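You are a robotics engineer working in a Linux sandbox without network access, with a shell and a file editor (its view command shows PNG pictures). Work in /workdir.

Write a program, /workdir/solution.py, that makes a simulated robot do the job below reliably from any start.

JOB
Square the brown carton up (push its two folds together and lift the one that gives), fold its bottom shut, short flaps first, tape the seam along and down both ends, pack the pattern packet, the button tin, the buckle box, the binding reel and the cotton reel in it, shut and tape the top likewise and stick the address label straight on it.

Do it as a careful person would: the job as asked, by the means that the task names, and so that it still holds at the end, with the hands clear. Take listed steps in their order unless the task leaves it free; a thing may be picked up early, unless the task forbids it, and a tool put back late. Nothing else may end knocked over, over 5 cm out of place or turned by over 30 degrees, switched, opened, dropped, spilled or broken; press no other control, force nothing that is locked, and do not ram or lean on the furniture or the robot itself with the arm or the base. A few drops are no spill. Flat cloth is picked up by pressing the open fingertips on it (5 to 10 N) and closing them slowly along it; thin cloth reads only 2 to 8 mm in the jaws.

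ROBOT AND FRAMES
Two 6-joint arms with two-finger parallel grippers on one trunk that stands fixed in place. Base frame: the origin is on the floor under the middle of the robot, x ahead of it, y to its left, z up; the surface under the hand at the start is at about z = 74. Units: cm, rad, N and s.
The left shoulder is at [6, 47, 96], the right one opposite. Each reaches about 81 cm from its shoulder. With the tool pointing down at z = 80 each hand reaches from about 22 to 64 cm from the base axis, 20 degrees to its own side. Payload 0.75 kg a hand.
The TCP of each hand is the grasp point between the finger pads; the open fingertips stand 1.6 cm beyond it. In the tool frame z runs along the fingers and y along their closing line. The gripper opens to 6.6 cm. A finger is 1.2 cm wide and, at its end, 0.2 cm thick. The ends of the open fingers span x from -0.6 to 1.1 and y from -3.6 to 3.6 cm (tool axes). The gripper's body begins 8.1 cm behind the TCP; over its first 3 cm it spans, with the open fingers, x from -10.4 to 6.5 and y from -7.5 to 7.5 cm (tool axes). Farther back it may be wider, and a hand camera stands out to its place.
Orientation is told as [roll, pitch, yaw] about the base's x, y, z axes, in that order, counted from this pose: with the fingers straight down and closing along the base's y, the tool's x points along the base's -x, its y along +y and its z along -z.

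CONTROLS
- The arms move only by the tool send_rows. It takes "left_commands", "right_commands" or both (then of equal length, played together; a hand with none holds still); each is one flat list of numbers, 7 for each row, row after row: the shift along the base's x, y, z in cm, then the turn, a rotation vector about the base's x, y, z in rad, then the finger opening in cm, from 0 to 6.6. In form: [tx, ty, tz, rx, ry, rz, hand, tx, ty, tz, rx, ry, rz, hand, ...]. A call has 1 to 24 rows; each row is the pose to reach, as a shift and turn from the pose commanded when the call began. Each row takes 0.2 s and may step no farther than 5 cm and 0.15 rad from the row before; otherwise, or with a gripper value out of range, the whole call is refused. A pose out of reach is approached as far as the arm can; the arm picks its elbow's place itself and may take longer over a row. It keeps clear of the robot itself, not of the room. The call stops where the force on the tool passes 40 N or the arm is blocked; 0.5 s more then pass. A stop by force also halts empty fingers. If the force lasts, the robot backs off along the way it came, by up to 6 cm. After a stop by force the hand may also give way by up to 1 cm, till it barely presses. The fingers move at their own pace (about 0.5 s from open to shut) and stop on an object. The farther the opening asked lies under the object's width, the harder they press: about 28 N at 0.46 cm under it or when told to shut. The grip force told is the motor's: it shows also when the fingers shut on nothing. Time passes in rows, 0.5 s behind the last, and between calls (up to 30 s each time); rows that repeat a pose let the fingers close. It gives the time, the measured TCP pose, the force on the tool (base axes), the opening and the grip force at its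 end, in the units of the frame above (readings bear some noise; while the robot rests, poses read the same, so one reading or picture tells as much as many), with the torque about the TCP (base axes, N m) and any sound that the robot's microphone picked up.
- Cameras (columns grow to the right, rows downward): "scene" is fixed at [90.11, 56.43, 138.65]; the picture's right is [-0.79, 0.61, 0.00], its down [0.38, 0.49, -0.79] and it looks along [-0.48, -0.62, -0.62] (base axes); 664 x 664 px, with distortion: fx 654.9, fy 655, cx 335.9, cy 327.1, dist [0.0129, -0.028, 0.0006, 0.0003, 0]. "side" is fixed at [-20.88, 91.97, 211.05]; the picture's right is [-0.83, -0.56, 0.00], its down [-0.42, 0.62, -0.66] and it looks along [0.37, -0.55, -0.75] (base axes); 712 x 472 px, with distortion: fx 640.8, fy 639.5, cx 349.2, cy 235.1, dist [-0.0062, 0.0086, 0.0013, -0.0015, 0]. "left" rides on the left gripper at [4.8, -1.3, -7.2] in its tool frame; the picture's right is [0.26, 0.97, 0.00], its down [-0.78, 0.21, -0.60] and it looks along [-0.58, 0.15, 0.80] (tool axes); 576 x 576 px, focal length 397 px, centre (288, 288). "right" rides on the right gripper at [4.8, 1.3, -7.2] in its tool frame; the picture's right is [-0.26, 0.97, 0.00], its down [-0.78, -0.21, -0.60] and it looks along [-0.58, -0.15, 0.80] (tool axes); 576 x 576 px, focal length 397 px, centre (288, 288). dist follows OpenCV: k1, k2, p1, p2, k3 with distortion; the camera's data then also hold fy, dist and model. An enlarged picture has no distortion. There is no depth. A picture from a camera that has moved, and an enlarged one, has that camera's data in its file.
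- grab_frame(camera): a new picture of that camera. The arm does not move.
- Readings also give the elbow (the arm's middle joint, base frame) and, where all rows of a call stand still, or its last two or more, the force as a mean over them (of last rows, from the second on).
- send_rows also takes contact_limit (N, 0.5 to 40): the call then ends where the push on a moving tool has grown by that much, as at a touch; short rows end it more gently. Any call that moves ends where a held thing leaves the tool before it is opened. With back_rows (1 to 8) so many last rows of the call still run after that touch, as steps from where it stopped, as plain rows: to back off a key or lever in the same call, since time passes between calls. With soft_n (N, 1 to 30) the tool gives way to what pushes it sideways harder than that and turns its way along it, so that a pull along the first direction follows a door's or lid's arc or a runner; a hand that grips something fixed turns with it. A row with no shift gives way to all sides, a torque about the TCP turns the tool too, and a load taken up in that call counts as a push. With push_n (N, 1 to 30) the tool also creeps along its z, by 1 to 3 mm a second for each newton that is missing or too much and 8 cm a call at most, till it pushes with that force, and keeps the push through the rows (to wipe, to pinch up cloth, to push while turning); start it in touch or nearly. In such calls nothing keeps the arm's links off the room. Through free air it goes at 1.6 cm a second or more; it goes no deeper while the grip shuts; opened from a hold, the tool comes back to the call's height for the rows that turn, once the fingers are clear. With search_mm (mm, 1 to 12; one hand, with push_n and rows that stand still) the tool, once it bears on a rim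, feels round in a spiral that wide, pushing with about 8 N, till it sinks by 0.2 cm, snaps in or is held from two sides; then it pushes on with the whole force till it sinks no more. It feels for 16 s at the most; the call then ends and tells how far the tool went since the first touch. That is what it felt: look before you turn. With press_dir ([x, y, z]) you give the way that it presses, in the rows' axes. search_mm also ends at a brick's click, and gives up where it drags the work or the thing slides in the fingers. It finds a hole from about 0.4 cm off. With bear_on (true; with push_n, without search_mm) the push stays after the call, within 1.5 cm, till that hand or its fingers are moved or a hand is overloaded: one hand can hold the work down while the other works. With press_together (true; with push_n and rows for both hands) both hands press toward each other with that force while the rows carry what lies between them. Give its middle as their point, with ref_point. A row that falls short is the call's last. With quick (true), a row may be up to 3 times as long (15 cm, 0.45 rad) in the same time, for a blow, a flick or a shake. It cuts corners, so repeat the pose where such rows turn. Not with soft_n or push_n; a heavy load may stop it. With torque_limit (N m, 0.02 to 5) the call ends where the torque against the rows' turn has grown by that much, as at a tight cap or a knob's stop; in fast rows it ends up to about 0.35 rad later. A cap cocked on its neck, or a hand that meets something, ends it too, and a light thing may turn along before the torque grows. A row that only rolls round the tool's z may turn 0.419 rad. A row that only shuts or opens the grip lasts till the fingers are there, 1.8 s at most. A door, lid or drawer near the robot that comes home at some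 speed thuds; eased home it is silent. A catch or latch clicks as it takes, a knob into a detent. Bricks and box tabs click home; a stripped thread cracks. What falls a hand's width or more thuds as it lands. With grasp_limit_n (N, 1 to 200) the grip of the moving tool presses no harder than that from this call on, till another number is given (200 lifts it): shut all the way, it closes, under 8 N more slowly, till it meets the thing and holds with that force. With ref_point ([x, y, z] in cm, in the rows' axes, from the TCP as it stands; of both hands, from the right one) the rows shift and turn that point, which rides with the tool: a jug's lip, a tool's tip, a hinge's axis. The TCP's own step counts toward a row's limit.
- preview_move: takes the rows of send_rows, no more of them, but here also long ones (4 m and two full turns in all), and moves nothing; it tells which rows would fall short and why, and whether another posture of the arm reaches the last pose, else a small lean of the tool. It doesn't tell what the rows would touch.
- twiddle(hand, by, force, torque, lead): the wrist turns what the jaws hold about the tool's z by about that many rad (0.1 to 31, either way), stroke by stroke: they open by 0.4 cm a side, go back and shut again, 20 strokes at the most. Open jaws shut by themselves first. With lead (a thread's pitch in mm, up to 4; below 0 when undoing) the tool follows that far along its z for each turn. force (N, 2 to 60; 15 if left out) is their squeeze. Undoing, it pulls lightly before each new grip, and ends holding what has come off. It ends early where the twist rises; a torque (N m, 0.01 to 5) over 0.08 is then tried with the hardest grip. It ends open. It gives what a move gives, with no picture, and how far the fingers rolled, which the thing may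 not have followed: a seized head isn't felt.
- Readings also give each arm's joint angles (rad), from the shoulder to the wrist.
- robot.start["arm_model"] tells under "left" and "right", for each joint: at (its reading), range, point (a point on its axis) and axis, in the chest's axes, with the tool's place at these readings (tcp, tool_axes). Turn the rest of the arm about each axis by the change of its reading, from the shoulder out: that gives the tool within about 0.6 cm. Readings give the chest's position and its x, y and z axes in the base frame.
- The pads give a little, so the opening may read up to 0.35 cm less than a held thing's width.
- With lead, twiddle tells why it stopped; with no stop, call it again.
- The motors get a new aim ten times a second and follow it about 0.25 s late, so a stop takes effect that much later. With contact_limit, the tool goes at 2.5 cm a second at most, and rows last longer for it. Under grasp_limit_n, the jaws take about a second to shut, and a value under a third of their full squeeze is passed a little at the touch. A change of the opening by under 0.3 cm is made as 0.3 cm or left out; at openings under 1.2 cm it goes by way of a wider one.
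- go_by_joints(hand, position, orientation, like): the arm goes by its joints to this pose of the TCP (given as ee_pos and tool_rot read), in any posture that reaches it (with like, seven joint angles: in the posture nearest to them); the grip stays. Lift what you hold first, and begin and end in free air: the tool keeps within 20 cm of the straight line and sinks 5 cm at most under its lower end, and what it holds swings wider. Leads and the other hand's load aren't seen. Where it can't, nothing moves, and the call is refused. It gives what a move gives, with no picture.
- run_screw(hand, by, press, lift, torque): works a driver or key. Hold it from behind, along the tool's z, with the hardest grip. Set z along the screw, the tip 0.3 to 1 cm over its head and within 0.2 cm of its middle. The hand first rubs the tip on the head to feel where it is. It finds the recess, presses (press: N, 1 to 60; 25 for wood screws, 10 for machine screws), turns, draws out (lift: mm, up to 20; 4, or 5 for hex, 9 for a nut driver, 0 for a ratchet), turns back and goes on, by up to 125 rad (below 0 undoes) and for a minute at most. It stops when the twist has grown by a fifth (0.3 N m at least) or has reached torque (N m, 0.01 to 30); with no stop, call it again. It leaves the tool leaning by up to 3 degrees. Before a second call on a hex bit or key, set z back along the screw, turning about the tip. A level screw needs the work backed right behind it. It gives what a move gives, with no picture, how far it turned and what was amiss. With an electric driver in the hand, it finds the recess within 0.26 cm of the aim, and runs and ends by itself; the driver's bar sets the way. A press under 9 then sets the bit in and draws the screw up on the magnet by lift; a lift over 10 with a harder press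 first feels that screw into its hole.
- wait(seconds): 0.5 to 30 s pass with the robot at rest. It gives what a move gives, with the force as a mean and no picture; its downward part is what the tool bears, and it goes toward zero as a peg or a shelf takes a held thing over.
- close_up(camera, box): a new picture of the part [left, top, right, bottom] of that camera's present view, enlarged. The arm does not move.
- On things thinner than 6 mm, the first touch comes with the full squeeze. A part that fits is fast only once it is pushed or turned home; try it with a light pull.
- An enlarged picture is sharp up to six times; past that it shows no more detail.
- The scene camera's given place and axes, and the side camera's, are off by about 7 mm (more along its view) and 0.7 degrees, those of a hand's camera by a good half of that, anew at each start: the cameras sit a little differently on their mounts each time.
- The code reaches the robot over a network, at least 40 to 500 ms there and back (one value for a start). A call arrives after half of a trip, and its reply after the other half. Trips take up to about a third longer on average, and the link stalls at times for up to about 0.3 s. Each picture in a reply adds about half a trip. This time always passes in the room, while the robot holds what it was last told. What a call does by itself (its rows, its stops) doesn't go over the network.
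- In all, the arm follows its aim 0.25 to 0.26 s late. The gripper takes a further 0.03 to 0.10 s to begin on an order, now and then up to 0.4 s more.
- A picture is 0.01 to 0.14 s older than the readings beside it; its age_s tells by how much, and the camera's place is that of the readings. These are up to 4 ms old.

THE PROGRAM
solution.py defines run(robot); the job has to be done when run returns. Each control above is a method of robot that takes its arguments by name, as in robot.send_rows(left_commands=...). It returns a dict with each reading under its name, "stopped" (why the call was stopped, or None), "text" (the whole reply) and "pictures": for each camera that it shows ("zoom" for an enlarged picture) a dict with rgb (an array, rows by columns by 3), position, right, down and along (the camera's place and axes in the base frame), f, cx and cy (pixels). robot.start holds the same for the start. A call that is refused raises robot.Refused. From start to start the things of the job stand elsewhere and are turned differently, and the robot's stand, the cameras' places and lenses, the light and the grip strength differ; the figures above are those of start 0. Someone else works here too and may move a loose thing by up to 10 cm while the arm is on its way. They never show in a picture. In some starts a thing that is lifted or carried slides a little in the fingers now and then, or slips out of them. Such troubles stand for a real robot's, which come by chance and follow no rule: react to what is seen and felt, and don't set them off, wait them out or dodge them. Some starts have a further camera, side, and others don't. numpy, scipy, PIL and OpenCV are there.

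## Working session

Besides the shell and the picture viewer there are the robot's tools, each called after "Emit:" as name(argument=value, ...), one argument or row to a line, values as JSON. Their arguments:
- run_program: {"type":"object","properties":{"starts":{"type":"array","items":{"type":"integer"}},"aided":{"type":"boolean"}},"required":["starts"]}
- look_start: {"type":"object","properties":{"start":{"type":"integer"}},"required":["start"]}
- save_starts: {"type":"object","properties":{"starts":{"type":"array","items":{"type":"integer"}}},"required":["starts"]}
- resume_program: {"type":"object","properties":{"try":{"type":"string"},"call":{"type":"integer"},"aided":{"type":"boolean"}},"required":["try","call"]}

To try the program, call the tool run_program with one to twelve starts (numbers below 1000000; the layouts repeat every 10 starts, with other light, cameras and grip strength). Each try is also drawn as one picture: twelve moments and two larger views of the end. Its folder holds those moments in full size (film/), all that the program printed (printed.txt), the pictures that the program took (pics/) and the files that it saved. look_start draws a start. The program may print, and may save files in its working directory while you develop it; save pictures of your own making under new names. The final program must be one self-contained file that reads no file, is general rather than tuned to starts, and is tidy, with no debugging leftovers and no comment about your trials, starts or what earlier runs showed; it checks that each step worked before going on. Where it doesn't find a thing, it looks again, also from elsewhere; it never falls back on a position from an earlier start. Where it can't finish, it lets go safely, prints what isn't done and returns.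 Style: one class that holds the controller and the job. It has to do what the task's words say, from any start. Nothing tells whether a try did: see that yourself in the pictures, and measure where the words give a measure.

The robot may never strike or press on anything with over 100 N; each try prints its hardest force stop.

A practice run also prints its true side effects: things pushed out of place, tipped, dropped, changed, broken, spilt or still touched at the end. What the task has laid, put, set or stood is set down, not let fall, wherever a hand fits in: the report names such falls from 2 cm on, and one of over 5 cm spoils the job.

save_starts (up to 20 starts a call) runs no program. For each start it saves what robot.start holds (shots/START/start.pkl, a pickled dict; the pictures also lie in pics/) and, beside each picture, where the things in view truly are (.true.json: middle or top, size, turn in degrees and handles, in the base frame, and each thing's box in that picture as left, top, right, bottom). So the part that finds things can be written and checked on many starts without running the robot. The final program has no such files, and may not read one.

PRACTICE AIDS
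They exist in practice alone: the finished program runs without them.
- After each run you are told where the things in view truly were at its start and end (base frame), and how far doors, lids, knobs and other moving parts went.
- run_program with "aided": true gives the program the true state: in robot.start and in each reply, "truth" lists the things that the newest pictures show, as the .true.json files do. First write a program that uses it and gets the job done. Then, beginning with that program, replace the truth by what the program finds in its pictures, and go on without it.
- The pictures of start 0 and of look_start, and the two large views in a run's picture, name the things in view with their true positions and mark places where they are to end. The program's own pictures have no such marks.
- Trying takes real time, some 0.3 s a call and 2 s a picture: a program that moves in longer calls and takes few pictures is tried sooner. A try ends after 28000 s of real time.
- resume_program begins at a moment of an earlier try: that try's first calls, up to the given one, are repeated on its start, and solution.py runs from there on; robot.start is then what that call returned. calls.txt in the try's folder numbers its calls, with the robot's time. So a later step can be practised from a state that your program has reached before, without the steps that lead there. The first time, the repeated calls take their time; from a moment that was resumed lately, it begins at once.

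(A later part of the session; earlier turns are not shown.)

```bash
cd /workdir; cat src/40_turn.py src/50_tape.py
```

```text
    # ---------------------------------------------------------------- flaps

    @staticmethod
    def endwise(hand, out, lean, aside=0.0):
        """Tool axes: closing line along `out`, the hand leaning back toward `out` and by `aside` toward its camera."""
        camera = np.cross(out, UP) * MIRROR[hand]
        return tool_axes(-UP - out * np.tan(np.radians(lean)) - camera * np.tan(np.radians(aside)), -out * MIRROR[hand])

    def near_hinge(self):
        """The middle of the crease of the long flap on the robot's side."""
        return self.rim + heading(azimuth(self.along) + 180 - self.shear) * WIDE / 2

    def anchor(self, hand):
        """Pinch the long flap on the robot's side."""
        own, roll = -self.along * MIRROR[hand], turn(self.along, self.flaps[2])
        hinge = self.near_hinge() + np.cross(UP, self.along) * CARD / 2
        R = roll @ tool_axes(-UP * cosd(25) - own * sind(25), np.cross(own, UP))
        spot = hinge + roll @ UP * 4.8 + own * 1.5
        self.swing(**{hand: (spot + roll @ UP * 5, R, OPEN)})
        self.move(2, **{hand: (spot, R)})
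        self.grip(hand, 0)

    def fold_short(self, hand, corner, out, start, over):
        """Fold in the short flap whose hinge has its middle at `corner`, starting next to the corner that is held."""
        side = np.cross(UP, out) * MIRROR[hand]

        def push(angle, clear=0.0, force=4.0):
            along, normal = UP * cosd(angle) - out * sind(angle), out * cosd(angle) + UP * sind(angle)
            R = self.endwise(hand, out, 28, np.interp(angle, [35, 90], [-12, 8]))
            spot = corner + side * np.interp(angle, [35, 80], [start, 1.5]) + along * np.interp(angle, [30, 90], [6.2, 5.5])
            return (*at_tip(spot + normal * (CARD + clear), R), 0, -normal * force)

        self.swing(**{hand: push(0, 5, 0)[:3]})
        self.move(**{hand: push(0, 3, 0)})
        self.settle(hand)
        self.follow(1.5, **{hand: [push(0, 0, 0)] + [push(a) for a in (0, 10, 20, 30)]})
        self.note("30", corner)
        self.follow(1.5, **{hand: [push(a) for a in range(40, 91, 10)]})
        self.note("90", corner)
        self.follow(1.5, **{hand: [push(a, 0, 6) for a in np.linspace(100, over, 6)]})
        self.note("over", corner)
        self.follow(2, **{hand: [push(a, 0, 0) for a in (120, 100, 80, 60)] + [push(60, 9, 0)]})
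        self.note("let", corner)

    def fold_shorts(self):
        """Fold in both short flaps at once."""
        def push(angle, clear=0.0, force=0.0):
            return [self.on_flap(rim + out * LONG / 2 - UP * 0.4, out, angle, self.endwise(hand, out, 28), np.interp(angle, [30, 90], [6.2, 5.5]),
                                 clear, force=force) for hand, out in zip(HANDS, (along, -along))]

        rim, along = self.rim, self.along
        self.swing(**{h: goal[:3] for h, goal in zip(HANDS, push(0, 4))})
        self.both([push(0)] + [push(a, 0, 4) for a in range(0, 91, 10)], 1.5)
        self.note("90", rim)
        self.both([push(a, 0, 6) for a in np.linspace(100, 130, 4)], 1.5)
        self.note("over", rim)
        self.both([push(a) for a in (120, 100, 80, 60)] + [push(60, 7)], 2)
        self.note("let", rim)

    def draw_round(self, place, yaw):
        """Slide the carton to a place and a direction by the flap that the right hand pinches."""
        (p, R), centre, along = self.aim["right"], self.rim, self.along
        turns = [(f, turn(UP, (yaw - azimuth(along)) * f)) for f in np.linspace(0, 1, 10)]
        self.follow(2, right=[(centre + (place - centre) * vec(f, f, 0) + T @ (p - centre) + UP * 0.2, T @ R) for f, T in turns])
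        self.grip("right", 3.2)
        self.move(right=self.shifted("right", self.aim["right"][1][:, 2] * -7))
        self.place(vec(*place[:2], centre[2]), yaw, self.shear, self.flaps)

    def on_flap(self, hinge, out, angle, R, radius, clear=0.0, gap=0.0, force=0.0):
        """Fingertips on the outer face of a flap that is folded in by `angle`."""
        along, normal = UP * cosd(angle) - out * sind(angle), out * cosd(angle) + UP * sind(angle)
        return (*at_tip(hinge + along * radius + normal * (CARD + clear), R), gap, -normal * force)

    def fold_long(self, splay=0.0):
        """Hold the short flaps flat and fold the long ones over them; the left hand stays on those, a finger on each."""
        rim, along, across = self.rim, self.along, np.cross(self.along, UP)
        hinge = rim + across * (WIDE + CARD) / 2 + along * 7.5
        seam = along

        def astride(angle, radius, gap, down=0.0, out=0.0, lever=0.0):
            roll = turn(seam, -angle)
            R = roll @ tool_axes(-seam * sind(48) - UP * cosd(48), np.cross(seam, UP))
            return (*at_tip(hinge + seam * out + roll @ UP * radius + across * lever * sind(splay), R), gap, -UP * down)

        def press(height, force=0.0):
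            R = tool_axes(along * sind(34) - UP * cosd(34), -across)
            return (*at_tip(rim - along * 6.5 - across * 2.5 + UP * height, R), 0, -UP * force)

        def near(angle, clear=0.0, force=0.0):
            R = turn(along, -10) @ tool_axes(along * sind(33) - UP * cosd(33), -across)
            return self.on_flap(rim - across * WIDE / 2 + along * 0.5, -across, angle, R, np.interp(angle, [50, 90], [6, 5.3]), clear, force=force)

        def far(angle, clear=0.0, force=0.0):
            R = turn(UP, 12) @ tool_axes(-along * sind(40) - UP * cosd(40), across)
            return self.on_flap(rim + across * WIDE / 2 + along * 6.7, across, angle, R, np.interp(angle, [50, 90], [6, 5.3]), clear, force=force)

        self.swing(right=press(8)[:3], left=astride(0, 7, OPEN, 0, 7, 7)[:3])
        self.move(2, right=press(4), left=astride(0, 4, OPEN, 0, 0, 5.5))
        self.follow(1.2, right=[press(4), press(3), press(-0.3, 5)], left=[astride(0, 4, 3.2, 0, 0, 4), astride(0, 3, 3.2, 0, 0, 1.5), astride(0, 0, 3.2, 6)])
        self.follow(1.5, left=[astride(a, a / 27, 3.2, 6) for a in (11, 22, 33)] + [astride(33, 1.6, gap, 4) for gap in (1.5, 0, 0)]
                    + [astride(a, 1.6, 0, 4) for a in (41, 49)])
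        self.note("49", rim, 18)
        self.follow(right=[press(3), press(8.5)])
        self.sight([49, 85, -splay, 85])
        rim, along, across = self.rim, self.along, np.cross(self.along, UP)
        p, R, gap, _ = near(-splay, 3)
        self.follow(right=[(p + UP * 3, R, gap), (p, R), near(-splay)])
        more = 0.0
        for angles in ((0, 10, 20), (30, 40, 50), (62, 76, 90)):
            forces = [np.interp(a, [0, 15, 90], [3, 6, 10]) + more for a in angles]
            self.follow(1.2, right=[near(a, 0, f) for a, f in zip(angles, forces)],
                        left=[(*astride(49, 1.6, 0)[:3], -UP * 4 - across * f * cosd(a)) for a, f in zip(angles, forces)])
            more = np.clip(more + 1.5 * (self.pose("left")[0] - self.aim["left"][0] + self.aim["right"][0] - self.pose("right")[0]) @ across, 0, 6)
            self.note(f"near {more:.1f}", rim, 18)
        self.follow(1.5, left=[astride(46, 2, 0), astride(33, 2, 0), astride(33, 2.5, 2), astride(30, 5, 2, 0, 7)])
        self.note("off", rim, 18)
        p, R, gap, _ = far(10, 3)
        self.follow(left=[(p + along * 7 + UP * 2, R, 0), (p, R)])
        angles = (15, 30, 45, 60, 75, 90)
        forces = np.interp(angles, [15, 45, 90], [1, 5, 11])
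        self.follow(1.2, left=[far(a, 0, f) for a, f in zip(angles, forces)],
                    right=[(*near(90)[:3], -UP * 14 + across * f * cosd(a) / 2) for a, f in zip(angles, forces)])
        self.note("far90", rim, 18)
        p, R, _, force = far(90, 0, 11)
        tip = p + R[:, 2] * TIP
        self.follow(1.0, left=[(*at_tip(tip, turn(along, roll) @ R, 0, gap / 2), gap, force * more)
                               for roll, gap, more in ((14, 0, 1), (14, 1.5, 1), (14, 3, 1), (14, 4.6, 1), (7, 4.6, 1.1), (0, 4.6, 1.3))])
        self.move(right=self.shifted("right", UP * 6 - along * 6 - across * 6))
        self.place(rim, azimuth(along), self.shear, [90] * 4)
        self.note("held", rim, 18)

    def fold_bottom(self):
        """Fold the short flaps one by one while the other hand holds the tube, then the long ones."""
        for hand, other in (HANDS[::-1], HANDS):
            self.anchor(other)
            self.sight()
            out = -self.along * MIRROR[hand]
            self.fold_short(hand, self.near_hinge() + out * LONG / 2 + np.cross(self.along, UP) * WIDE / 2 - UP * 0.4, out, -5.8, 135)
            self.park(hand)
            self.flaps[2 + int(MIRROR[hand])], self.shear = 66, 92
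            if other == "left":
                self.grip(other, 4)
                self.move(left=self.shifted(other, UP * 6 - out * 12))
            self.sight(hands=[hand])
        self.draw_round(vec(39, -5, 0), 146)
        self.sight(hands=["left"])
        self.fold_long()

    # ---------------------------------------------------------------- taping

    @staticmethod
    def gun_grasp(tilt):
        return tool_axes(vec(sind(tilt), 0, -cosd(tilt)), vec(0, -1, 0))

    def holding(self, point, G, at=np.zeros(3), force=np.zeros(3), bear=1.0):
        """The right hand's pose that brings a spot of the gun to a point, with the gun's axes G, and its push there."""
        tilt, forth, up = self.grasp
        handle = HANDLE + vec(forth, 0, up)
        return (point + G @ (handle - at), G @ self.gun_grasp(tilt), None,
                wrench(force, G @ (at - handle)) + wrench(UP * 4 * bear, G @ (vec(3, 0, 0) - handle)))

    def held_gun(self, pose, grasp):
        """The gun's middle and axes with the right hand at a pose."""
        G = pose[1] @ self.gun_grasp(grasp[0]).T
        return pose[0] - G @ (HANDLE + vec(grasp[1], 0, grasp[2])), G

    def roller(self, pose):
        centre, G = self.held_gun(pose, self.grasp)
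        return centre + G @ ROLLER

    def over_gun(self, x, y, yaw, rise, bear=1.0):
        """The pose for the gun at its resting place or above it, as little askew as the forearm's range allows."""
        def pose(askew, rise):
            G = turn(UP, yaw + askew) @ turn(vec(0, -1, 0), np.interp(rise, [2, 12], [0, 18]) + 45 - self.grasp[0])
            return self.holding(vec(x, y, TABLE + 3.8 + rise) + turn(UP, yaw) @ HANDLE, G, HANDLE, bear=bear)

        def cost(askew):
            rolls = vec(*(postures("right", *pose(askew, rise)[:2])[0][3] for rise in (0, 12)), now if abs(now) > 2.5 else np.nan)
            return abs(askew - 0.1) + 99 * (np.abs(rolls[:2] - self.offset["right"][3]).max() > 2.93 or np.nanmax(rolls) - np.nanmin(rolls) > 3)

        now = self.planned["right"][3]
        return pose(min(range(-15, 16), key=cost), rise)

    def swing_gun(self, goal):
        """Carry the gun between its resting place and the carton, by way of a high pose well off the carton."""
        roll = (self.planned["right"][3] + postures("right", *goal[:2])[0][3]) / 2
        for pose in (forward("right", vec(0.1 - 0.2 * roll, -0.25, 1.85, roll, 0.9, 0)), goal[:2]):
            self.swing(False, right=pose)

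    def sight_gun(self):
        """Look how the gun sits in the right hand."""
        def shape(*grasp):
            return gun_solids(*self.held_gun(self.pose("right"), grasp))

        views = [self.view(camera, self.pose("right")[0], 20) for camera in ("right", *self.fixed)]
        grasp, against, length = match(views, gun_masks, shape, [self.grasp], [5, 0.7, 0.5], (1.5, 5))
        if against > 0.3 or length < 10:
            raise Trouble("the tape gun is not in the hand as it should be")
        self.grasp = grasp
        self.load["right"] = [(GUN_OUTLINE - HANDLE - vec(grasp[1], 0, grasp[2])) @ self.gun_grasp(grasp[0])]

    def take_gun(self):
        def approach(*place):
            self.swing(right=(*self.over_gun(*place, 10)[:2], OPEN))

        for _ in range(3):
            self.grasp = vec(45, 0, 0)
            self.gun = self.close_in(TAPE_GUN, "right", self.gun, approach, self.fixed)[:3]
            self.move(2, right=self.over_gun(*self.gun, 2.5, 0))
            self.settle("right")
            self.move(1.5, right=self.over_gun(*self.gun, 0, 0))
            self.grip("right", 0, grasp_limit_n=200)
            self.note(f"gun gap {self.reply['right_finger_gap']} q {self.joints('right')}")
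            if 1.7 < self.reply["right_finger_gap"] < 2.8:
                break
            self.grip("right", OPEN)
            self.move(2, right=self.over_gun(*self.gun, 10, 0))
        else:
            raise Trouble("the tape gun's handle is not caught")
        self.follow(1.5, right=[self.over_gun(*self.gun, rise) for rise in (2, 12)])
        self.grasp[0] += 5
        self.sight_gun()

    def return_gun(self):
        self.swing_gun(self.over_gun(*self.gun, 12))
        self.sight_gun()
        self.follow(2, right=[self.over_gun(*self.gun, rise) for rise in (12, 2)])
        self.settle("right")
        self.follow(0.7, right=[self.over_gun(*self.gun, 0), self.over_gun(*self.gun, -0.3, 0)])
        self.note("gun down", vec(*self.gun[:2], 78), 18)
        self.grip("right", OPEN)
        del self.load["right"]
        self.follow(2, right=[self.over_gun(*self.gun, rise, 0) for rise in (2, 12)])

    def roll_tape(self):
        """Roll the tape up the right end, along the seam and down the left end, while the left hand holds the flaps down."""
        top, way = self.rim + UP * 0.25, self.along
        across, half, miss = np.cross(way, UP), LONG / 2 + CARD, np.zeros(3)

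        def on(a, z, facing, lean, force=0.0, clear=0.0):
            """The roller at the carton's outline, `a` along and `z` above the top's middle; the handle leans ahead by `lean`."""
            normal = UP * cosd(facing) + way * sind(facing)
            nose = -UP * cosd(lean) - way * sind(lean)
            G = np.column_stack([nose, np.cross(nose, across), -across])
            return self.holding(top + way * a + UP * z + normal * (ROLLER_RADIUS + clear) + miss, G, ROLLER, -normal * force)

        def roll(normal, *stops):
            self.follow(1.0, right=[on(*stop) for stop in stops])
            off = self.roller(self.pose("right")) - self.roller(self.aim["right"])
            miss[:] += normal * np.clip(off @ normal, -1.2, 1.2)
            self.rolled(top, way, miss, off)
            if np.linalg.norm(off) > 3.5 or np.abs(miss).max() > 3:
                raise Trouble("the tape gun does not follow the carton")

        self.swing_gun(on(-half, 2, -90, -10, 0, 3))
        self.sight_gun()
        self.move(right=on(-half, 2, -90, -10, 0, 2))
        self.settle("right")
        self.bear("left", 20)
        roll(-way, (-half, -5.5, -90, -10, 0, 2), (-half, -5.5, -90, -10, 5))
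        roll(-way, (-half, -4, -90, -10, 5))
        roll(0 * UP, (-half, -1, -90, -10, 5), (-half, 1, -90, -10, 2), (-half, 2.5, -90, -8, 0), (1.2 - half, 0, 0, 0, 0, 1.3))
        self.sight_gun()
        roll(UP, (1.2 - half, 0, 0, 0, 0), (1.2 - half, 0, 0, 0, 8))
        roll(UP, (-7, 0, 0, 8, 9))
        roll(UP, (-3, 0, 0, 10, 9))
        self.move(left=self.shifted("left", UP * 4 + way * 3))
        self.settle("left")
        spot, R = top + across * 6 + way * 4, self.leaning(-across, 32)
        self.follow(left=[(*at_tip(spot + UP * 4 + way * 3, R), OPEN), at_tip(spot + UP * 0.8, R)])
        self.bear("left", 20)
        roll(UP, (3, 0, 0, 30, 9))
        roll(UP, (half - 2.5, 0, 0, 50, 9))
        for beyond in (2.2, 3.4, 4.6):
            roll(0 * UP, (half + beyond, 0, 0, 55, 8))
            if self.roller(self.pose("right"))[2] < top[2] + miss[2] - 0.3:
                break
        miss += way * (beyond - 2.2 - miss @ way / 2)
        roll(way, (half, -2, 90, 55, 0, 1), (half, -2, 90, 55, 5))
        roll(way, (half, -3, 90, 55, 5))
        roll(way, (half, -5.5, 90, 55, 5))
        roll(0 * UP, (half, -5.5, 90, 50, 0, 3), (half, -4, 90, 40, 0, 7))
        roll(0 * UP, (half, 5, 90, 30, 0, 8))
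        roll(0 * UP, (half - 6, 11, 90, 25, 0, 2))

    def bare_spots(self):
        """At how many spots of the right end, of the seam and of the left end no tape is seen."""
        def contrast(view, spot, normal):
            pixels = project(view, spot + np.outer([-5, -1, 1, 5], np.cross(self.along, UP))).astype(int)
            if unit(view.origin - spot) @ normal < 0.2 or (pixels < 0).any() or (pixels >= view.light.shape[::-1]).any():
                return 0.0
            tints = np.array([image[pixels[:, 1], pixels[:, 0]] for image in (view.red, view.yellow, np.log(view.light))])
            return np.nan_to_num(np.abs(tints[:, 1:3, None] - tints[:, None, ::3]).sum(axis=0).min())

        top, views, ends = self.rim + UP * 0.25, [self.view(camera, self.rim) for camera in self.fixed], {}
        for hand in HANDS:
            out = -self.along * MIRROR[hand]
            edge = top + out * (LONG / 2 + CARD)
            ends[hand] = [(edge - UP * z, out) for z in (1.5, 2.5, 3.5)]
            look = max(self.outlooks(hand, edge, 20, 34), key=lambda q: unit(carried(self.lens[hand], *forward(hand, q)).origin - edge) @ out)
            self.swing(**{hand: forward(hand, look)})
            views.append(self.view(hand))
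            self.park(hand)
        seam = [(top + self.along * a, UP) for a in np.arange(-10, 10.1, 1.25)]
        seen = [vec(*(max(contrast(view, *spot) for view in views) for spot in spots)) for spots in (ends["right"], seam, ends["left"])]
        self.kept("tape", views, f"{[(10 * s).round().astype(int) for s in seen]}")
        return [int((s < 0.2).sum()) for s in seen]

    def tape(self):
        self.sight([90] * 4, ["right"])
        self.take_gun()
        self.roll_tape()
        self.move(left=self.shifted("left", UP * 8))
        self.settle("left")
        self.park("left")
        self.return_gun()
        self.park("right")
        self.sight([90] * 4, HANDS)
        self.bare_spots()
```

```bash
cd /workdir; cat src/60_flip.py src/70_pack.py src/80_label.py src/85_job.py src/90_dev.py
```

```text
    # ---------------------------------------------------------------- turning the carton over

    def turn_over(self, place=(38, -2), yaw=90):
        """Clamp two opposite corner edges in the open jaws and roll the carton half a turn about that diagonal."""
        centre, along, side = self.rim, self.along, np.cross(self.along, UP)
        corner = along * (LONG / 2 + CARD) + side * (WIDE / 2 + CARD)
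        start, end = vec(*centre[:2], TABLE + 10.3), vec(*place[:2], TABLE + 7.6)
        high = vec(40, -4, TABLE + 20)
        swivel = (117 - azimuth(corner), yaw + azimuth(along) - 2 * azimuth(corner))

        def hug(middle, twist, roll, force=0.0, clear=0.0):
            B, hands = turn(UP, twist) @ turn(corner, roll), []
            for sign, tilt, aside in ((1, 25, -12), (-1, 40, 8)):
                out = turn(UP, aside) @ unit(along + side) * sign
                R = B @ tool_axes(-out * cosd(tilt * cosd(roll)) - UP * sind(tilt * cosd(roll)), np.cross(out, UP) * -sign)
                spot = corner * sign - turn(UP, 2 * aside) @ unit(along + side) * sign * OPEN / 2 + out * clear
                hands.append((*at_tip(middle + B @ spot, R), OPEN, B @ unit(corner) * -sign * force))
            return hands

        left, right = hug(start + UP * 12, 0, 0, 0, 8)
        self.swing(right=right[:3])
        self.rewind("left", *left[:2], 1)
        self.both([hug(start, 0, 0, 0, 6)])
        self.settle(*HANDS)
        self.note("before", centre)
        self.both([hug(start, 0, 0, 0, 0), hug(start, 0, 0, 6), hug(start, 0, 0, 12)], 1.0)
        self.note("hug", centre)
        self.both([hug(start + (high - start) * f + UP * 2 * (f < 0.3), swivel[0] * f, 0, 12) for f in (0, 0.5, 1)], 2.0)
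        self.note("up", high)
        for rolls in np.arange(7.5, 181, 7.5).reshape(4, -1):
            self.both([hug(high, swivel[0], roll, 12) for roll in rolls])
            self.note("roll", high)
        self.both([hug(high + (end + UP * 2 - high) * f, np.interp(f, [0, 1], swivel), 180, 12) for f in (0.3, 0.6, 1)], 2.5)
        self.note("low", end)
        self.both([hug(end - UP * 0.5, swivel[1], 180, 12), hug(end - UP * 0.5, swivel[1], 180, 0), hug(end, swivel[1], 180, 0, 5)], 0.8)
        self.both([hug(end + UP * 12, swivel[1], 180, 0, 5)])
        self.note("down", end)
        self.place(vec(*place, TABLE + HIGH + 0.2), yaw, 90, [0] * 4)
        self.park(*HANDS)
        self.sight(hands=HANDS, slack=3)

    # ---------------------------------------------------------------- packing

    def spread(self):
        """Bend both long flaps outward, so that a hand gets in between them."""
        def push(angle, clear=0.0, force=0.0, rise=0.0):
            hands = []
            for hand in HANDS:
                out, own = np.cross(along, UP) * MIRROR[hand], -along * MIRROR[hand]
                R = tool_axes(-UP * cosd(28) - own * sind(28), np.cross(own, UP))
                hands.append(self.on_flap(rim + out * WIDE / 2 + own / 2 + UP * rise, -out, angle, R, 5.3, clear, force=force))
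            return hands

        rim, along = self.rim, self.along
        left, right = push(0, 1.8, 0, 5)
        self.swing(left=(left[0] + UP * 2 + along * 4, left[1], 0), right=(right[0] + UP * 2 - along * 4, right[1], 0))
        self.both([(left, right), push(0, 1.8)])
        self.both([push(a, 0, np.interp(a, [0, 15, 90], [0, 5, 10])) for a in (0, 10, 20, 30, 38, 45)], 1.2)
        self.both([push(35), push(20), push(5, 1), push(5, 1, 0, 6)], 2)
        self.move(**{h: self.shifted(h, UP * 4 - along * MIRROR[h] * 10) for h in HANDS})
        self.place(rim, azimuth(along), self.shear, [-SPLAY, 0] * 2)
        self.note("spread", rim)

    def put_in(self, name):
        """Take one of the goods from above and set it down at its place in the carton; False if it gets lost on the way."""
        def putting():
            """The thing's place in the carton, the fingertips' place from there, and the tool's axes."""
            R = tool_axes(-UP * cosd(good.lean) - self.along * sind(good.lean), np.cross(self.along, UP))
            return (vec(*self.rim[:2], TABLE + 2 * CARD + good.level) + self.along * good.place,
                    self.along * good.grip + UP * max(1.5, good.size[2] - 0.8) + R[:, 2] * 0.7, R)

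        def taking(x, y, yaw, support=BOARD):
            """Of the ways to grip the thing, the one that is easy to reach and keeps the hand clear; far off, the hand leans out."""
            def pose(T):
                tips, R = vec(x, y, support) + T @ hold, T @ R_put
                lean = np.clip(2.8 * (stretch("left", *at_tip(tips, R)) - 56), 0, 15)
                return at_tip(tips, turn(np.cross(tips - SHOULDER["left"], UP), lean) @ R)

            def effort(pose):
                q = postures("left", *pose)[0]
                return (np.abs(q - easy).sum() + 3 * max(stretch("left", *pose) - 55, 0) + 20 * max(0.45 - q[4], 0.2 - room(q), 0)
                        + 5 * (self.headroom("left", *pose, 4, 0) > 0))

            yaws = np.arange(0, 360, 15) if good.mark else (yaw, yaw + 180)
            return min((pose(turn(UP, a - azimuth(self.along))) for a in yaws), key=effort)

        def approach(x, y, yaw):
            R = taking(x, y, yaw)[1]
            self.swing(left=(vec(x, y, sought.height) - R @ vec(-2, 0, 11), R, OPEN))

        def held():
            return self.reply["left_finger_gap"] > 1.2

        good = GOODS[name]
        sought = Sought(name, colour_masks(good.colour), good_shape(good), BOARD + good.size[2], [0] if good.mark else range(0, 180, 10))
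        spot, hold, R_put = putting()
        easy = postures("left", *at_tip(spot + hold, R_put))[0]
        place = self.close_in(sought, "left", self.find(sought, "left", vec(48, 38, TABLE)), approach)
        p, R = taking(*place[:3], BOARD if place[3] > BOARD - 0.5 else TABLE)
        self.follow(2.5, left=[(p + UP * 6, R), (p + UP * 2.6, R)])
        self.settle("left", within=0.15)
        self.move(1.0, left=(p, R))
        self.grip("left", 0, grasp_limit_n=15)
        self.note(f"{name} gap {self.reply['left_finger_gap']}", p, 14, ["left"])
        if not -0.7 < self.reply["left_finger_gap"] - good.size[1] < 0.3:
            self.grip("left", OPEN)
            self.move(2, left=(p + UP * 8, R))
            return False
        self.move(2, left=(p + UP * 8, R))
        rise = UP * (HIGH + FLAP + 2 - good.level)
        p, R = at_tip(spot + hold, R_put)
        self.load["left"] = [(block(spot + UP * good.size[2] / 2, turn(UP, azimuth(self.along)), good.size) - p) @ R]
        if held() and self.swing(left=(p + rise, R)):
            self.sight(hands=["right"])
            spot, hold, R = putting()
            p, R = at_tip(spot + hold, R)
            if self.follow(1.5, left=[(p + rise, R), (p + UP * 6, R), (p + UP * 3, R)]):
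                self.settle("left")
                self.move(0.7, left=(p - UP * 0.1, R))
        self.note(f"put gap {self.reply['left_finger_gap']}", spot + UP * 10, 18, ["left"])
        down = held() and np.linalg.norm(self.pose("left")[0] - p) < 1.5
        if held() and not down:
            raise Trouble(f"the {name} does not go down into the carton")
        self.grip("left", min(good.size[1] + 1.4, OPEN))
        del self.load["left"]
        self.move(2, left=self.shifted("left", UP * max((p + rise - self.aim["left"][0])[2], 0)))
        return down

    def pack(self):
        self.spread()
        for name in GOODS:
            for _ in range(4):
                self.park(*HANDS)
                if self.put_in(name):
                    break
            else:
                raise Trouble(f"the {name} does not stay in the hand")
        self.grip("left", 0, grasp_limit_n=200)
        self.park(*HANDS)

    def shut_top(self):
        self.sight([-SPLAY, 0] * 2, HANDS)
        self.fold_shorts()
        self.park("left")
        self.flaps = vec(-SPLAY, 66, -SPLAY, 66)
        self.anchor("right")
        self.draw_round(vec(39, -5, 0), 146)
        self.sight([-SPLAY, 66] * 2, ["left"])
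        self.fold_long(SPLAY)

    # ---------------------------------------------------------------- labelling

    @staticmethod
    def by_label(centre, way, rise=0.0, back=0.0, gap=None):
        """The right hand's pose, a little askew, with the near end of a label between its fingers; `way` runs along the label."""
        R = tool_axes(way * cosd(25) - UP * sind(25), UP) @ turn(vec(0, 1, 0), 15)
        return (*at_tip(centre - way * (3.9 + back) + UP * (0.4 + rise), R), gap)

    def take_label(self):
        def approach(x, y, yaw):
            pose = self.by_label(vec(x, y, FEEDER), heading(yaw), 8, 4, 4.5)
            if self.planned["right"][4] > 0:
                self.park("right")
                self.rewind("right", *pose[:2], 1)
            self.move(right=pose)

        place = self.find(ADDRESS_LABEL, "right", vec(*self.gun[:2], FEEDER), 25)
        x, y, yaw, height = self.close_in(ADDRESS_LABEL, "right", place, approach, self.fixed)
        centre, way = vec(x, y, height), heading(yaw)
        self.move(2, right=self.by_label(centre, way, 0, 4))
        self.settle("right")
        self.move(1, right=self.by_label(centre, way))
        self.grip("right", 0)
        self.note("shut", centre, 9, ["right"])
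        self.follow(0.8, right=[self.by_label(centre, way, rise) for rise in (1.1, 3.6)])
        self.move(2, right=self.by_label(centre, way, 12))
        self.note("lifted", centre + UP * 8, 12, ["right"])

    def label(self):
        """Lay the label on the top beside the seam, let go of it and press it on."""
        self.take_label()
        self.kept("lifted", [self.view(camera, self.pose("right")[0]) for camera in ("right", *self.fixed)])
        self.sight([90] * 4, ["left"])
        way, side = -self.along, np.cross(UP, self.along)
        centre = self.rim + UP * 0.25 + side * 3.2
        self.follow(3, right=[self.by_label(centre + side * 6 + way * 8, way, 12), self.by_label(centre, way, 9)])
        self.settle("right")
        self.note("over", centre, 12, ["right"])
        self.follow(1.0, right=[self.by_label(centre, way, rise) for rise in (3.6, 1.6, 0.7)])
        self.note("laid", centre, 12, ["right"])
        self.follow(1.0, right=[self.by_label(centre, way, rise, back, 1.5) for rise, back in ((1.3, 0), (1.6, 1.5), (1.9, 4.5))])
        self.move(2, right=self.by_label(centre, way, 10, 6.5))
        self.move(right=self.shifted("right", vec(5, -22, 4)))
        self.park("right")
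        self.note("let", centre, 12, ["right"])
        R = self.leaning(-heading(100), 30)
        self.swing(left=(*at_tip(centre + UP * 4, R), 0))
        for a, b in ((4, 2.2), (4, -2.2), (0, 0), (-4, -2.2), (-4, 2.2)):
            spot = centre + way * a + side * b
            self.follow(1.0, left=[at_tip(spot + UP * 1.5, R), (*at_tip(spot + UP * 0.2, R), 0, -UP * 5), at_tip(spot + UP * 1.5, R)])
        self.park("left")
        self.kept("pressed", [self.view(camera, centre, 14) for camera in self.fixed])

    # ---------------------------------------------------------------- the job

    def steps(self):
        return [("find the carton", self.calibrate), ("square the carton up", self.square), ("fold the bottom shut", self.fold_bottom),
                ("tape the bottom", self.tape), ("turn the carton over", self.turn_over), ("pack the goods", self.pack),
                ("shut the top", self.shut_top), ("tape the top", self.tape), ("stick the label on", self.label)]


# ======== development aids
import pickle, glob, copy, os, time, traceback
DRY=False; SHOTS=True
np.set_printoptions(precision=1,suppress=True,linewidth=250)
_log=open('log.txt','w'); DEV=SimpleNamespace(s=None,n=0,truth={},fits=0,t0=time.time(),pics={},last={})
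def log(*a):
    _log.write(' '.join(f'{x:.2f}' if isinstance(x,float) else str(x) for x in a)+'\n'); _log.flush()
class Spy:
    def __init__(s,robot): s.robot=robot; s.start=robot.start; s.Refused=robot.Refused; DEV.truth={t['name']:t for t in robot.start.get('truth',[])}
    def __getattr__(s,name):
        def call(**k):
            DEV.n+=1; r=getattr(s.robot,name)(**k)
            if name not in('grab_frame','close_up'): DEV.truth={}
            DEV.truth.update({t['name']:t for t in r.get('truth',[])})
            for t in r.get('truth',[]):
                if 'centre' in t and DEV.s and (t['name']=='brown carton' or not t['name'].startswith('brown')):
                    c=vec(*t['centre']); was,n=DEV.last.get(t['name'],(c,0)); DEV.last[t['name']]=(c,DEV.n)
                    near=min(np.linalg.norm(vec(*r.get(h+'_ee_pos',DEV.s.reply[h+'_ee_pos']))-c) for h in HANDS)
                    if np.linalg.norm(c-was)>1 and DEV.n-n<=1 and near>(19 if 'carton' in t['name'] else 11 if 'gun' in t['name'] else 5.5) or np.linalg.norm(c-was)>0.7 and any(w in t['name'] for w in('board','feeder','card','leaf')): log(f"  MOVED #{DEV.n}",t['name'],was,c,f'near{near:.0f}')
            odd=[k[:60]+':'+str(v)[:50] for k,v in r.items() if ('reach' in k or 'heard' in k or 'clear' in k or 'short' in k) and v and 'chest' not in k and 'rip' not in str(v)]
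            if r.get('stopped') or odd: log(f'  !! #{DEV.n}',where(),(r['stopped'] or '')[:90],*odd)
            return r
        return call
def where():
    import sys; f=sys._getframe(2)
    while f.f_code.co_name in('call','send','drive','follow','move','swing','settle','grip','both','land','bear','rewind','park'): f=f.f_back
    return f'{f.f_code.co_name}:{f.f_lineno}'
def _short(n): return n.replace('brown carton','').replace(' flap','').replace('bottom','B').replace('top','T').replace(' ','')
def angles():
    T={_short(n):t for n,t in DEV.truth.items() if n.startswith('brown')}; out=''
    for n in ('rightwall','leftwall','backwall'):
        if n in T: out+=f"th={T[n]['now'] if n!='backwall' else 180-T[n]['now']:.0f}"; break
    for e in 'BT':
        L=[f"{n[0]}{T[n+e]['now']:.0f}" for n in ('front','back','left','right') if n+e in T and abs(T[n+e]['now'])>=1.5]
        if L: out+=' '+e+'['+' '.join(L)+']'
    b=box_truth()
    if b: out+=f' C{b[0]} y{azimuth(b[1])%180:.0f}'+(f' TILT{np.degrees(np.arccos(abs(b[2][2]))):.0f}' if 0.05<abs(b[2][2])<0.9986 else '')
    return out
def shot(s,P,half=24,cam='scene'):
    lens=s.lens[cam]; r=min(half*lens.f/np.linalg.norm(P-lens.origin),min(lens.size)/2-1); m=np.clip(project(lens,P),r,vec(*lens.size)-r)
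    s.robot.close_up(camera=cam,box=[int(b) for b in (*(m-r),*(m+r))])
def note(s,tag,P=None,half=24,hands=HANDS):
    if DRY: return
    if P is None: return log(f'#{DEV.n}',tag)
    if SHOTS: shot(s,vec(P[0],P[1],max(P[2],82)),half)
    o=f"#{DEV.n} {tag}"
    for h in hands: o+=f" {h[0]}e{s.pose(h)[0]-s.aim[h][0]}F{np.round(s.reply[h+'_wrist_force']).astype(int)}"
    log(o,angles())
Packer.note=note
def rolled(s,top,way,miss,off):
    if DRY: miss[:]=0; off[:]=0; return
    if SHOTS>1: shot(s,top,22)
    r=s.roller(s.pose('right'))-top; log(f"#{DEV.n} roller",vec(r@way,r@np.cross(way,UP),r[2]),'miss',vec(miss@way,miss[2]),'F',np.round(s.reply['right_wrist_force']).astype(int),angles() if SHOTS>1 else '')
Packer.rolled=rolled
def box_truth():
    """centre, a (toward the carton's left wall), t (toward its top), theta"""
    for n in ('left','right','back'):
        w=DEV.truth.get('brown carton %s wall'%n)
        if not w: continue
        c=vec(*w['centre']); k=unit(vec(*w['axis'])); d=unit(vec(*w['pivot'])-c); th=w['now']
        if n=='left': t=-k; d=turn(t,-1.3)@d; a=turn(t,th-180)@d; return c-a*11.18,a,t,th
        if n=='right': t=-k; d=turn(t,-1.3)@-d; a=turn(t,th-180)@d; return c+a*11.18,a,t,th
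        t=-k; th=180-th; a=turn(t,-0.9)@-d; return c-turn(t,180-th)@a*7.68,a,t,th
_seen=Packer.seen
def seen(s,camera,picture):
    v=_seen(s,camera,picture); v.camera=camera; v.rgb=picture['rgb']; v.call=DEV.n
    if 'dist' in picture:
        K=[np.array([[v.f,0,v.centre[0]],[0,fy,v.centre[1]],[0,0,1]]) for fy in (picture['fy'],v.f)]; v.rgb=cv2.undistort(v.rgb,K[0],vec(*picture['dist']),None,K[1])
    return v
Packer.seen=seen
def overlay(views,solids,masks=None):
    ims=[]
    for v in views:
        im=v.rgb.copy()
        for so in solids: cv2.polylines(im,[cv2.convexHull((np.clip(project(v,so),-1e4,1e4)*8-4).round().astype(np.int32))],True,(255,0,255),1,cv2.LINE_AA,3)
        ims.append(cv2.resize(im,None,fx=480/len(im),fy=480/len(im),interpolation=cv2.INTER_AREA))
    cv2.imwrite(f'fit_{DEV.n:04d}.jpg',np.hstack(ims)[...,::-1])
def keep(tag,views,**more):
    with open('views.pkl','ab') as f: pickle.dump(dict(n=DEV.n,tag=tag,truth=DEV.truth,views=[{k:(cv2.imencode('.jpg',x,[1,96])[1] if k=='rgb' else x) for k,x in vars(v).items() if k not in('light','red','yellow','samples')}|{'hidden':np.packbits(np.isnan(v.light))} for v in views],white=dict(DEV.s.white),**more),f)
def kept(s,tag,views,text=''):
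    if not DRY: keep(tag,views,rim=s.rim,along=s.along,pose={h:s.pose(h) for h in HANDS}); log(f'#{DEV.n}',tag,text)
Packer.kept=kept
_match=match
def match(views,masks,shape,guesses,spread,margin):
    x,against,length=_match(views,masks,shape,guesses,spread,margin); err=''
    overlay(views,shape(*x)); keep(shape.__name__,views,x=x,guesses=guesses,spread=spread,margin=margin,rim=DEV.s.rim)
    b=box_truth()
    if masks is card_masks and b:
        c,a,t,th=b; c0=np.mean(shape(*x)[::3],axis=(0,1)); th=180-th if t[2]<-0.7 else th
        err=f'err{vec(*(c0-c),(x[2]-azimuth(a)+90)%180-90,(x[3] if len(x)>3 else 2)-th)} '+angles()
    if masks is not card_masks:
        c=np.mean(shape(*x)[0],axis=0); t=min((t for t in DEV.truth.values() if 'centre' in t and not t['name'].startswith('brown') and ('gun' in t['name'])==(masks is gun_masks)),key=lambda t:np.linalg.norm(c-t['centre']),default=None)
        if t and masks is gun_masks:
            c,G=(vec(*x[:2],x[3]),turn(UP,x[2])) if len(x)==4 else DEV.s.held_gun(DEV.s.pose('right'),x); err=f"gun err{(c-t['centre'])@G} tilt {np.degrees(np.arccos(G[2,2])):.0f}/{t['tilt']} yaw {t['yaw']}"
        elif t: err=f"{t['name']} err{c-t['centre']} yaw {t['yaw']}"
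    log(f'#{DEV.n} fit',x,f'v{len(views)} {against:.2f} L{length:.0f}',err); return x,against,length
def save(s,name):
    pickle.dump({k:v for k,v in s.__dict__.items() if k not in('robot','reply')},open(f'state_{DEV.n:04d}.pkl','wb')); log(f'== #{DEV.n} {name} t{s.reply["time"]:.0f} real{time.time()-DEV.t0:.0f}')
def fresh(robot):
    DEV.s=Packer(Spy(robot)); return DEV.s
def resumed(robot,run,call):
    s=DEV.s=Packer.__new__(Packer); s.__dict__.update(pickle.load(open(f'/workdir/runs/{run}/state_{call:04d}.pkl','rb'))); s.robot=Spy(robot); s.reply=robot.start; DEV.n=call
    if DRY: robot.take(s); s.reply=robot.r
    return s
def play(s,first=0,last=None):
    for name,step in s.steps()[first:last]:
        if not DRY: save(s,name)
        try: step()
        except Exception as why: log('TROUBLE',name,repr(why)[:200],[f'{f.name}:{f.lineno}' for f in traceback.extract_tb(why.__traceback__)][1:]); return False
    if not DRY: save(s,'end')
    return True
```

```bash
cd /workdir; cat lg.sh; cat t44.py; cat vp.py; cat t42.py; ls runs | tail -25; nproc; free -g
```

```text
#!/bin/bash
# logs of the newest run; optional start number
n=$(ls runs | tail -1 | cut -d_ -f1); for d in runs/${n}_start${1:-*}; do echo "# $d"; sed 's/array//g; s/  */ /g; s/\[ /[/g; s/ \]/]/g; s/\. / /g; s/\.\]/]/g; s/-0 /0 /g' $d/log.txt; done
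import re,sys,glob
for d in sorted(glob.glob(f'runs/{sys.argv[1]}_start*')):
    L=open(d+'/log.txt').read().splitlines(); rows=[]; calls={}
    for l in L:
        if 'roller' in l:
            n=[float(x) for x in re.findall(r'-?\d+\.?\d*',l)]; rows.append(n)
        if 'snap' in l: rows.append('SNAP')
        if re.match(r'#\d+ tape',l) or 'TROUBLE' in l and rows:
            e=re.findall(r'array\(\[([^\]]*)\]',l)
            print(d[-3:],e[-1][:2] if e else '??',' '.join(r if r=='SNAP' else f"({r[1]:.1f},{r[2]:.1f},{r[3]:.1f}|{r[4]:.1f})" for r in rows[int(sys.argv[2]):int(sys.argv[3])])); rows=[]
import solution as m, numpy as np, pickle, cv2, glob, json
from types import SimpleNamespace as N
from PIL import Image
np.set_printoptions(precision=1,suppress=True,linewidth=200)
def load(run,keep=lambda r:True):
    d=f'runs/{run}'; f=open(d+'/views.pkl','rb'); out=[]
    while True:
        try: r=pickle.load(f)
        except EOFError: return out
        if not keep(r): continue
        V=[]
        for v in r['views']:
            v=N(**v); v.rgb=cv2.imdecode(v.rgb,1)
            cam=getattr(v,'camera',None) or min((c for c in('scene','side') if c in r['white']),key=lambda c:np.linalg.norm(v.origin-json.load(open(f'{d}/pics/000_{c}.json'))['position'])) if not hasattr(v,'joints') else getattr(v,'camera',None)
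            w=r['white'][cam] if hasattr(v,'camera') else m.tones(np.array(Image.open(f'{d}/pics/000_{cam}.png').convert('RGB')))[3] if cam else None
            v.light,v.red,v.yellow,_=m.tones(v.rgb,w); h=np.unpackbits(v.hidden)[:v.light.size].reshape(v.light.shape)>0
            v.light[h]=v.red[h]=v.yellow[h]=np.nan; V.append(v)
        r['views']=V; r['run']=run; out.append(r)
def paint(v,masks,solids=()):
    t,b=masks(v); im=v.rgb.astype(float); im[t]=im[t]*0.5+(0,127,0); im[b]=im[b]*0.5+(0,0,127); im=im.astype(np.uint8).copy()
    for so in solids: cv2.polylines(im,[cv2.convexHull((np.clip(m.project(v,so),-1e4,1e4)*8-4).round().astype(np.int32))],True,(255,0,255),1,cv2.LINE_AA,3)
    return im
def sheet(ims,cols,size,fn='v/m.png'):
    T=[]
    for im in ims:
        k=size/max(im.shape[:2]); t=np.zeros((size,size,3),np.uint8); s=cv2.resize(im,None,fx=k,fy=k,interpolation=cv2.INTER_AREA)[:size,:size]; t[:s.shape[0],:s.shape[1]]=s; T.append(t)
    T+=[T[0]*0]*(-len(T)%cols); cv2.imwrite(fn,np.vstack([np.hstack(T[i:i+cols]) for i in range(0,len(T),cols)])[...,::-1])
from vp import *
R=load('064_start101',lambda r:r['n'] in(220,280,156))
ims=[]
for r in R:
    sh=m.standing(r['rim'][2])
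    for v in r['views']:
        im=paint(v,m.card_masks,sh(*r['x'])); so=sh(*r['x'])
        S=m.evidence(v,*m.card_masks(v),so,1.25); mis=m.misfit(v,so,S); P=np.vstack(S)
        for p in P[np.abs(mis)>0.4]: cv2.circle(im,tuple(p.astype(int)),3,(255,0,0),-1)
        ims.append(im)
sheet(ims,3,500)
060_start104
060_start105
060_start106
060_start107
060_start108
060_start109
060_start123
061_start100
061_start101
061_start102
062_start101
063_start100
063_start101
063_start102
064_start101
065_start110
065_start111
065_start112
065_start113
065_start114
065_start115
065_start116
065_start117
065_start118
065_start119
2
               total        used        free      shared  buff/cache   available
Mem:               3           0           3           0           0           3
Swap:              0           0           0
```

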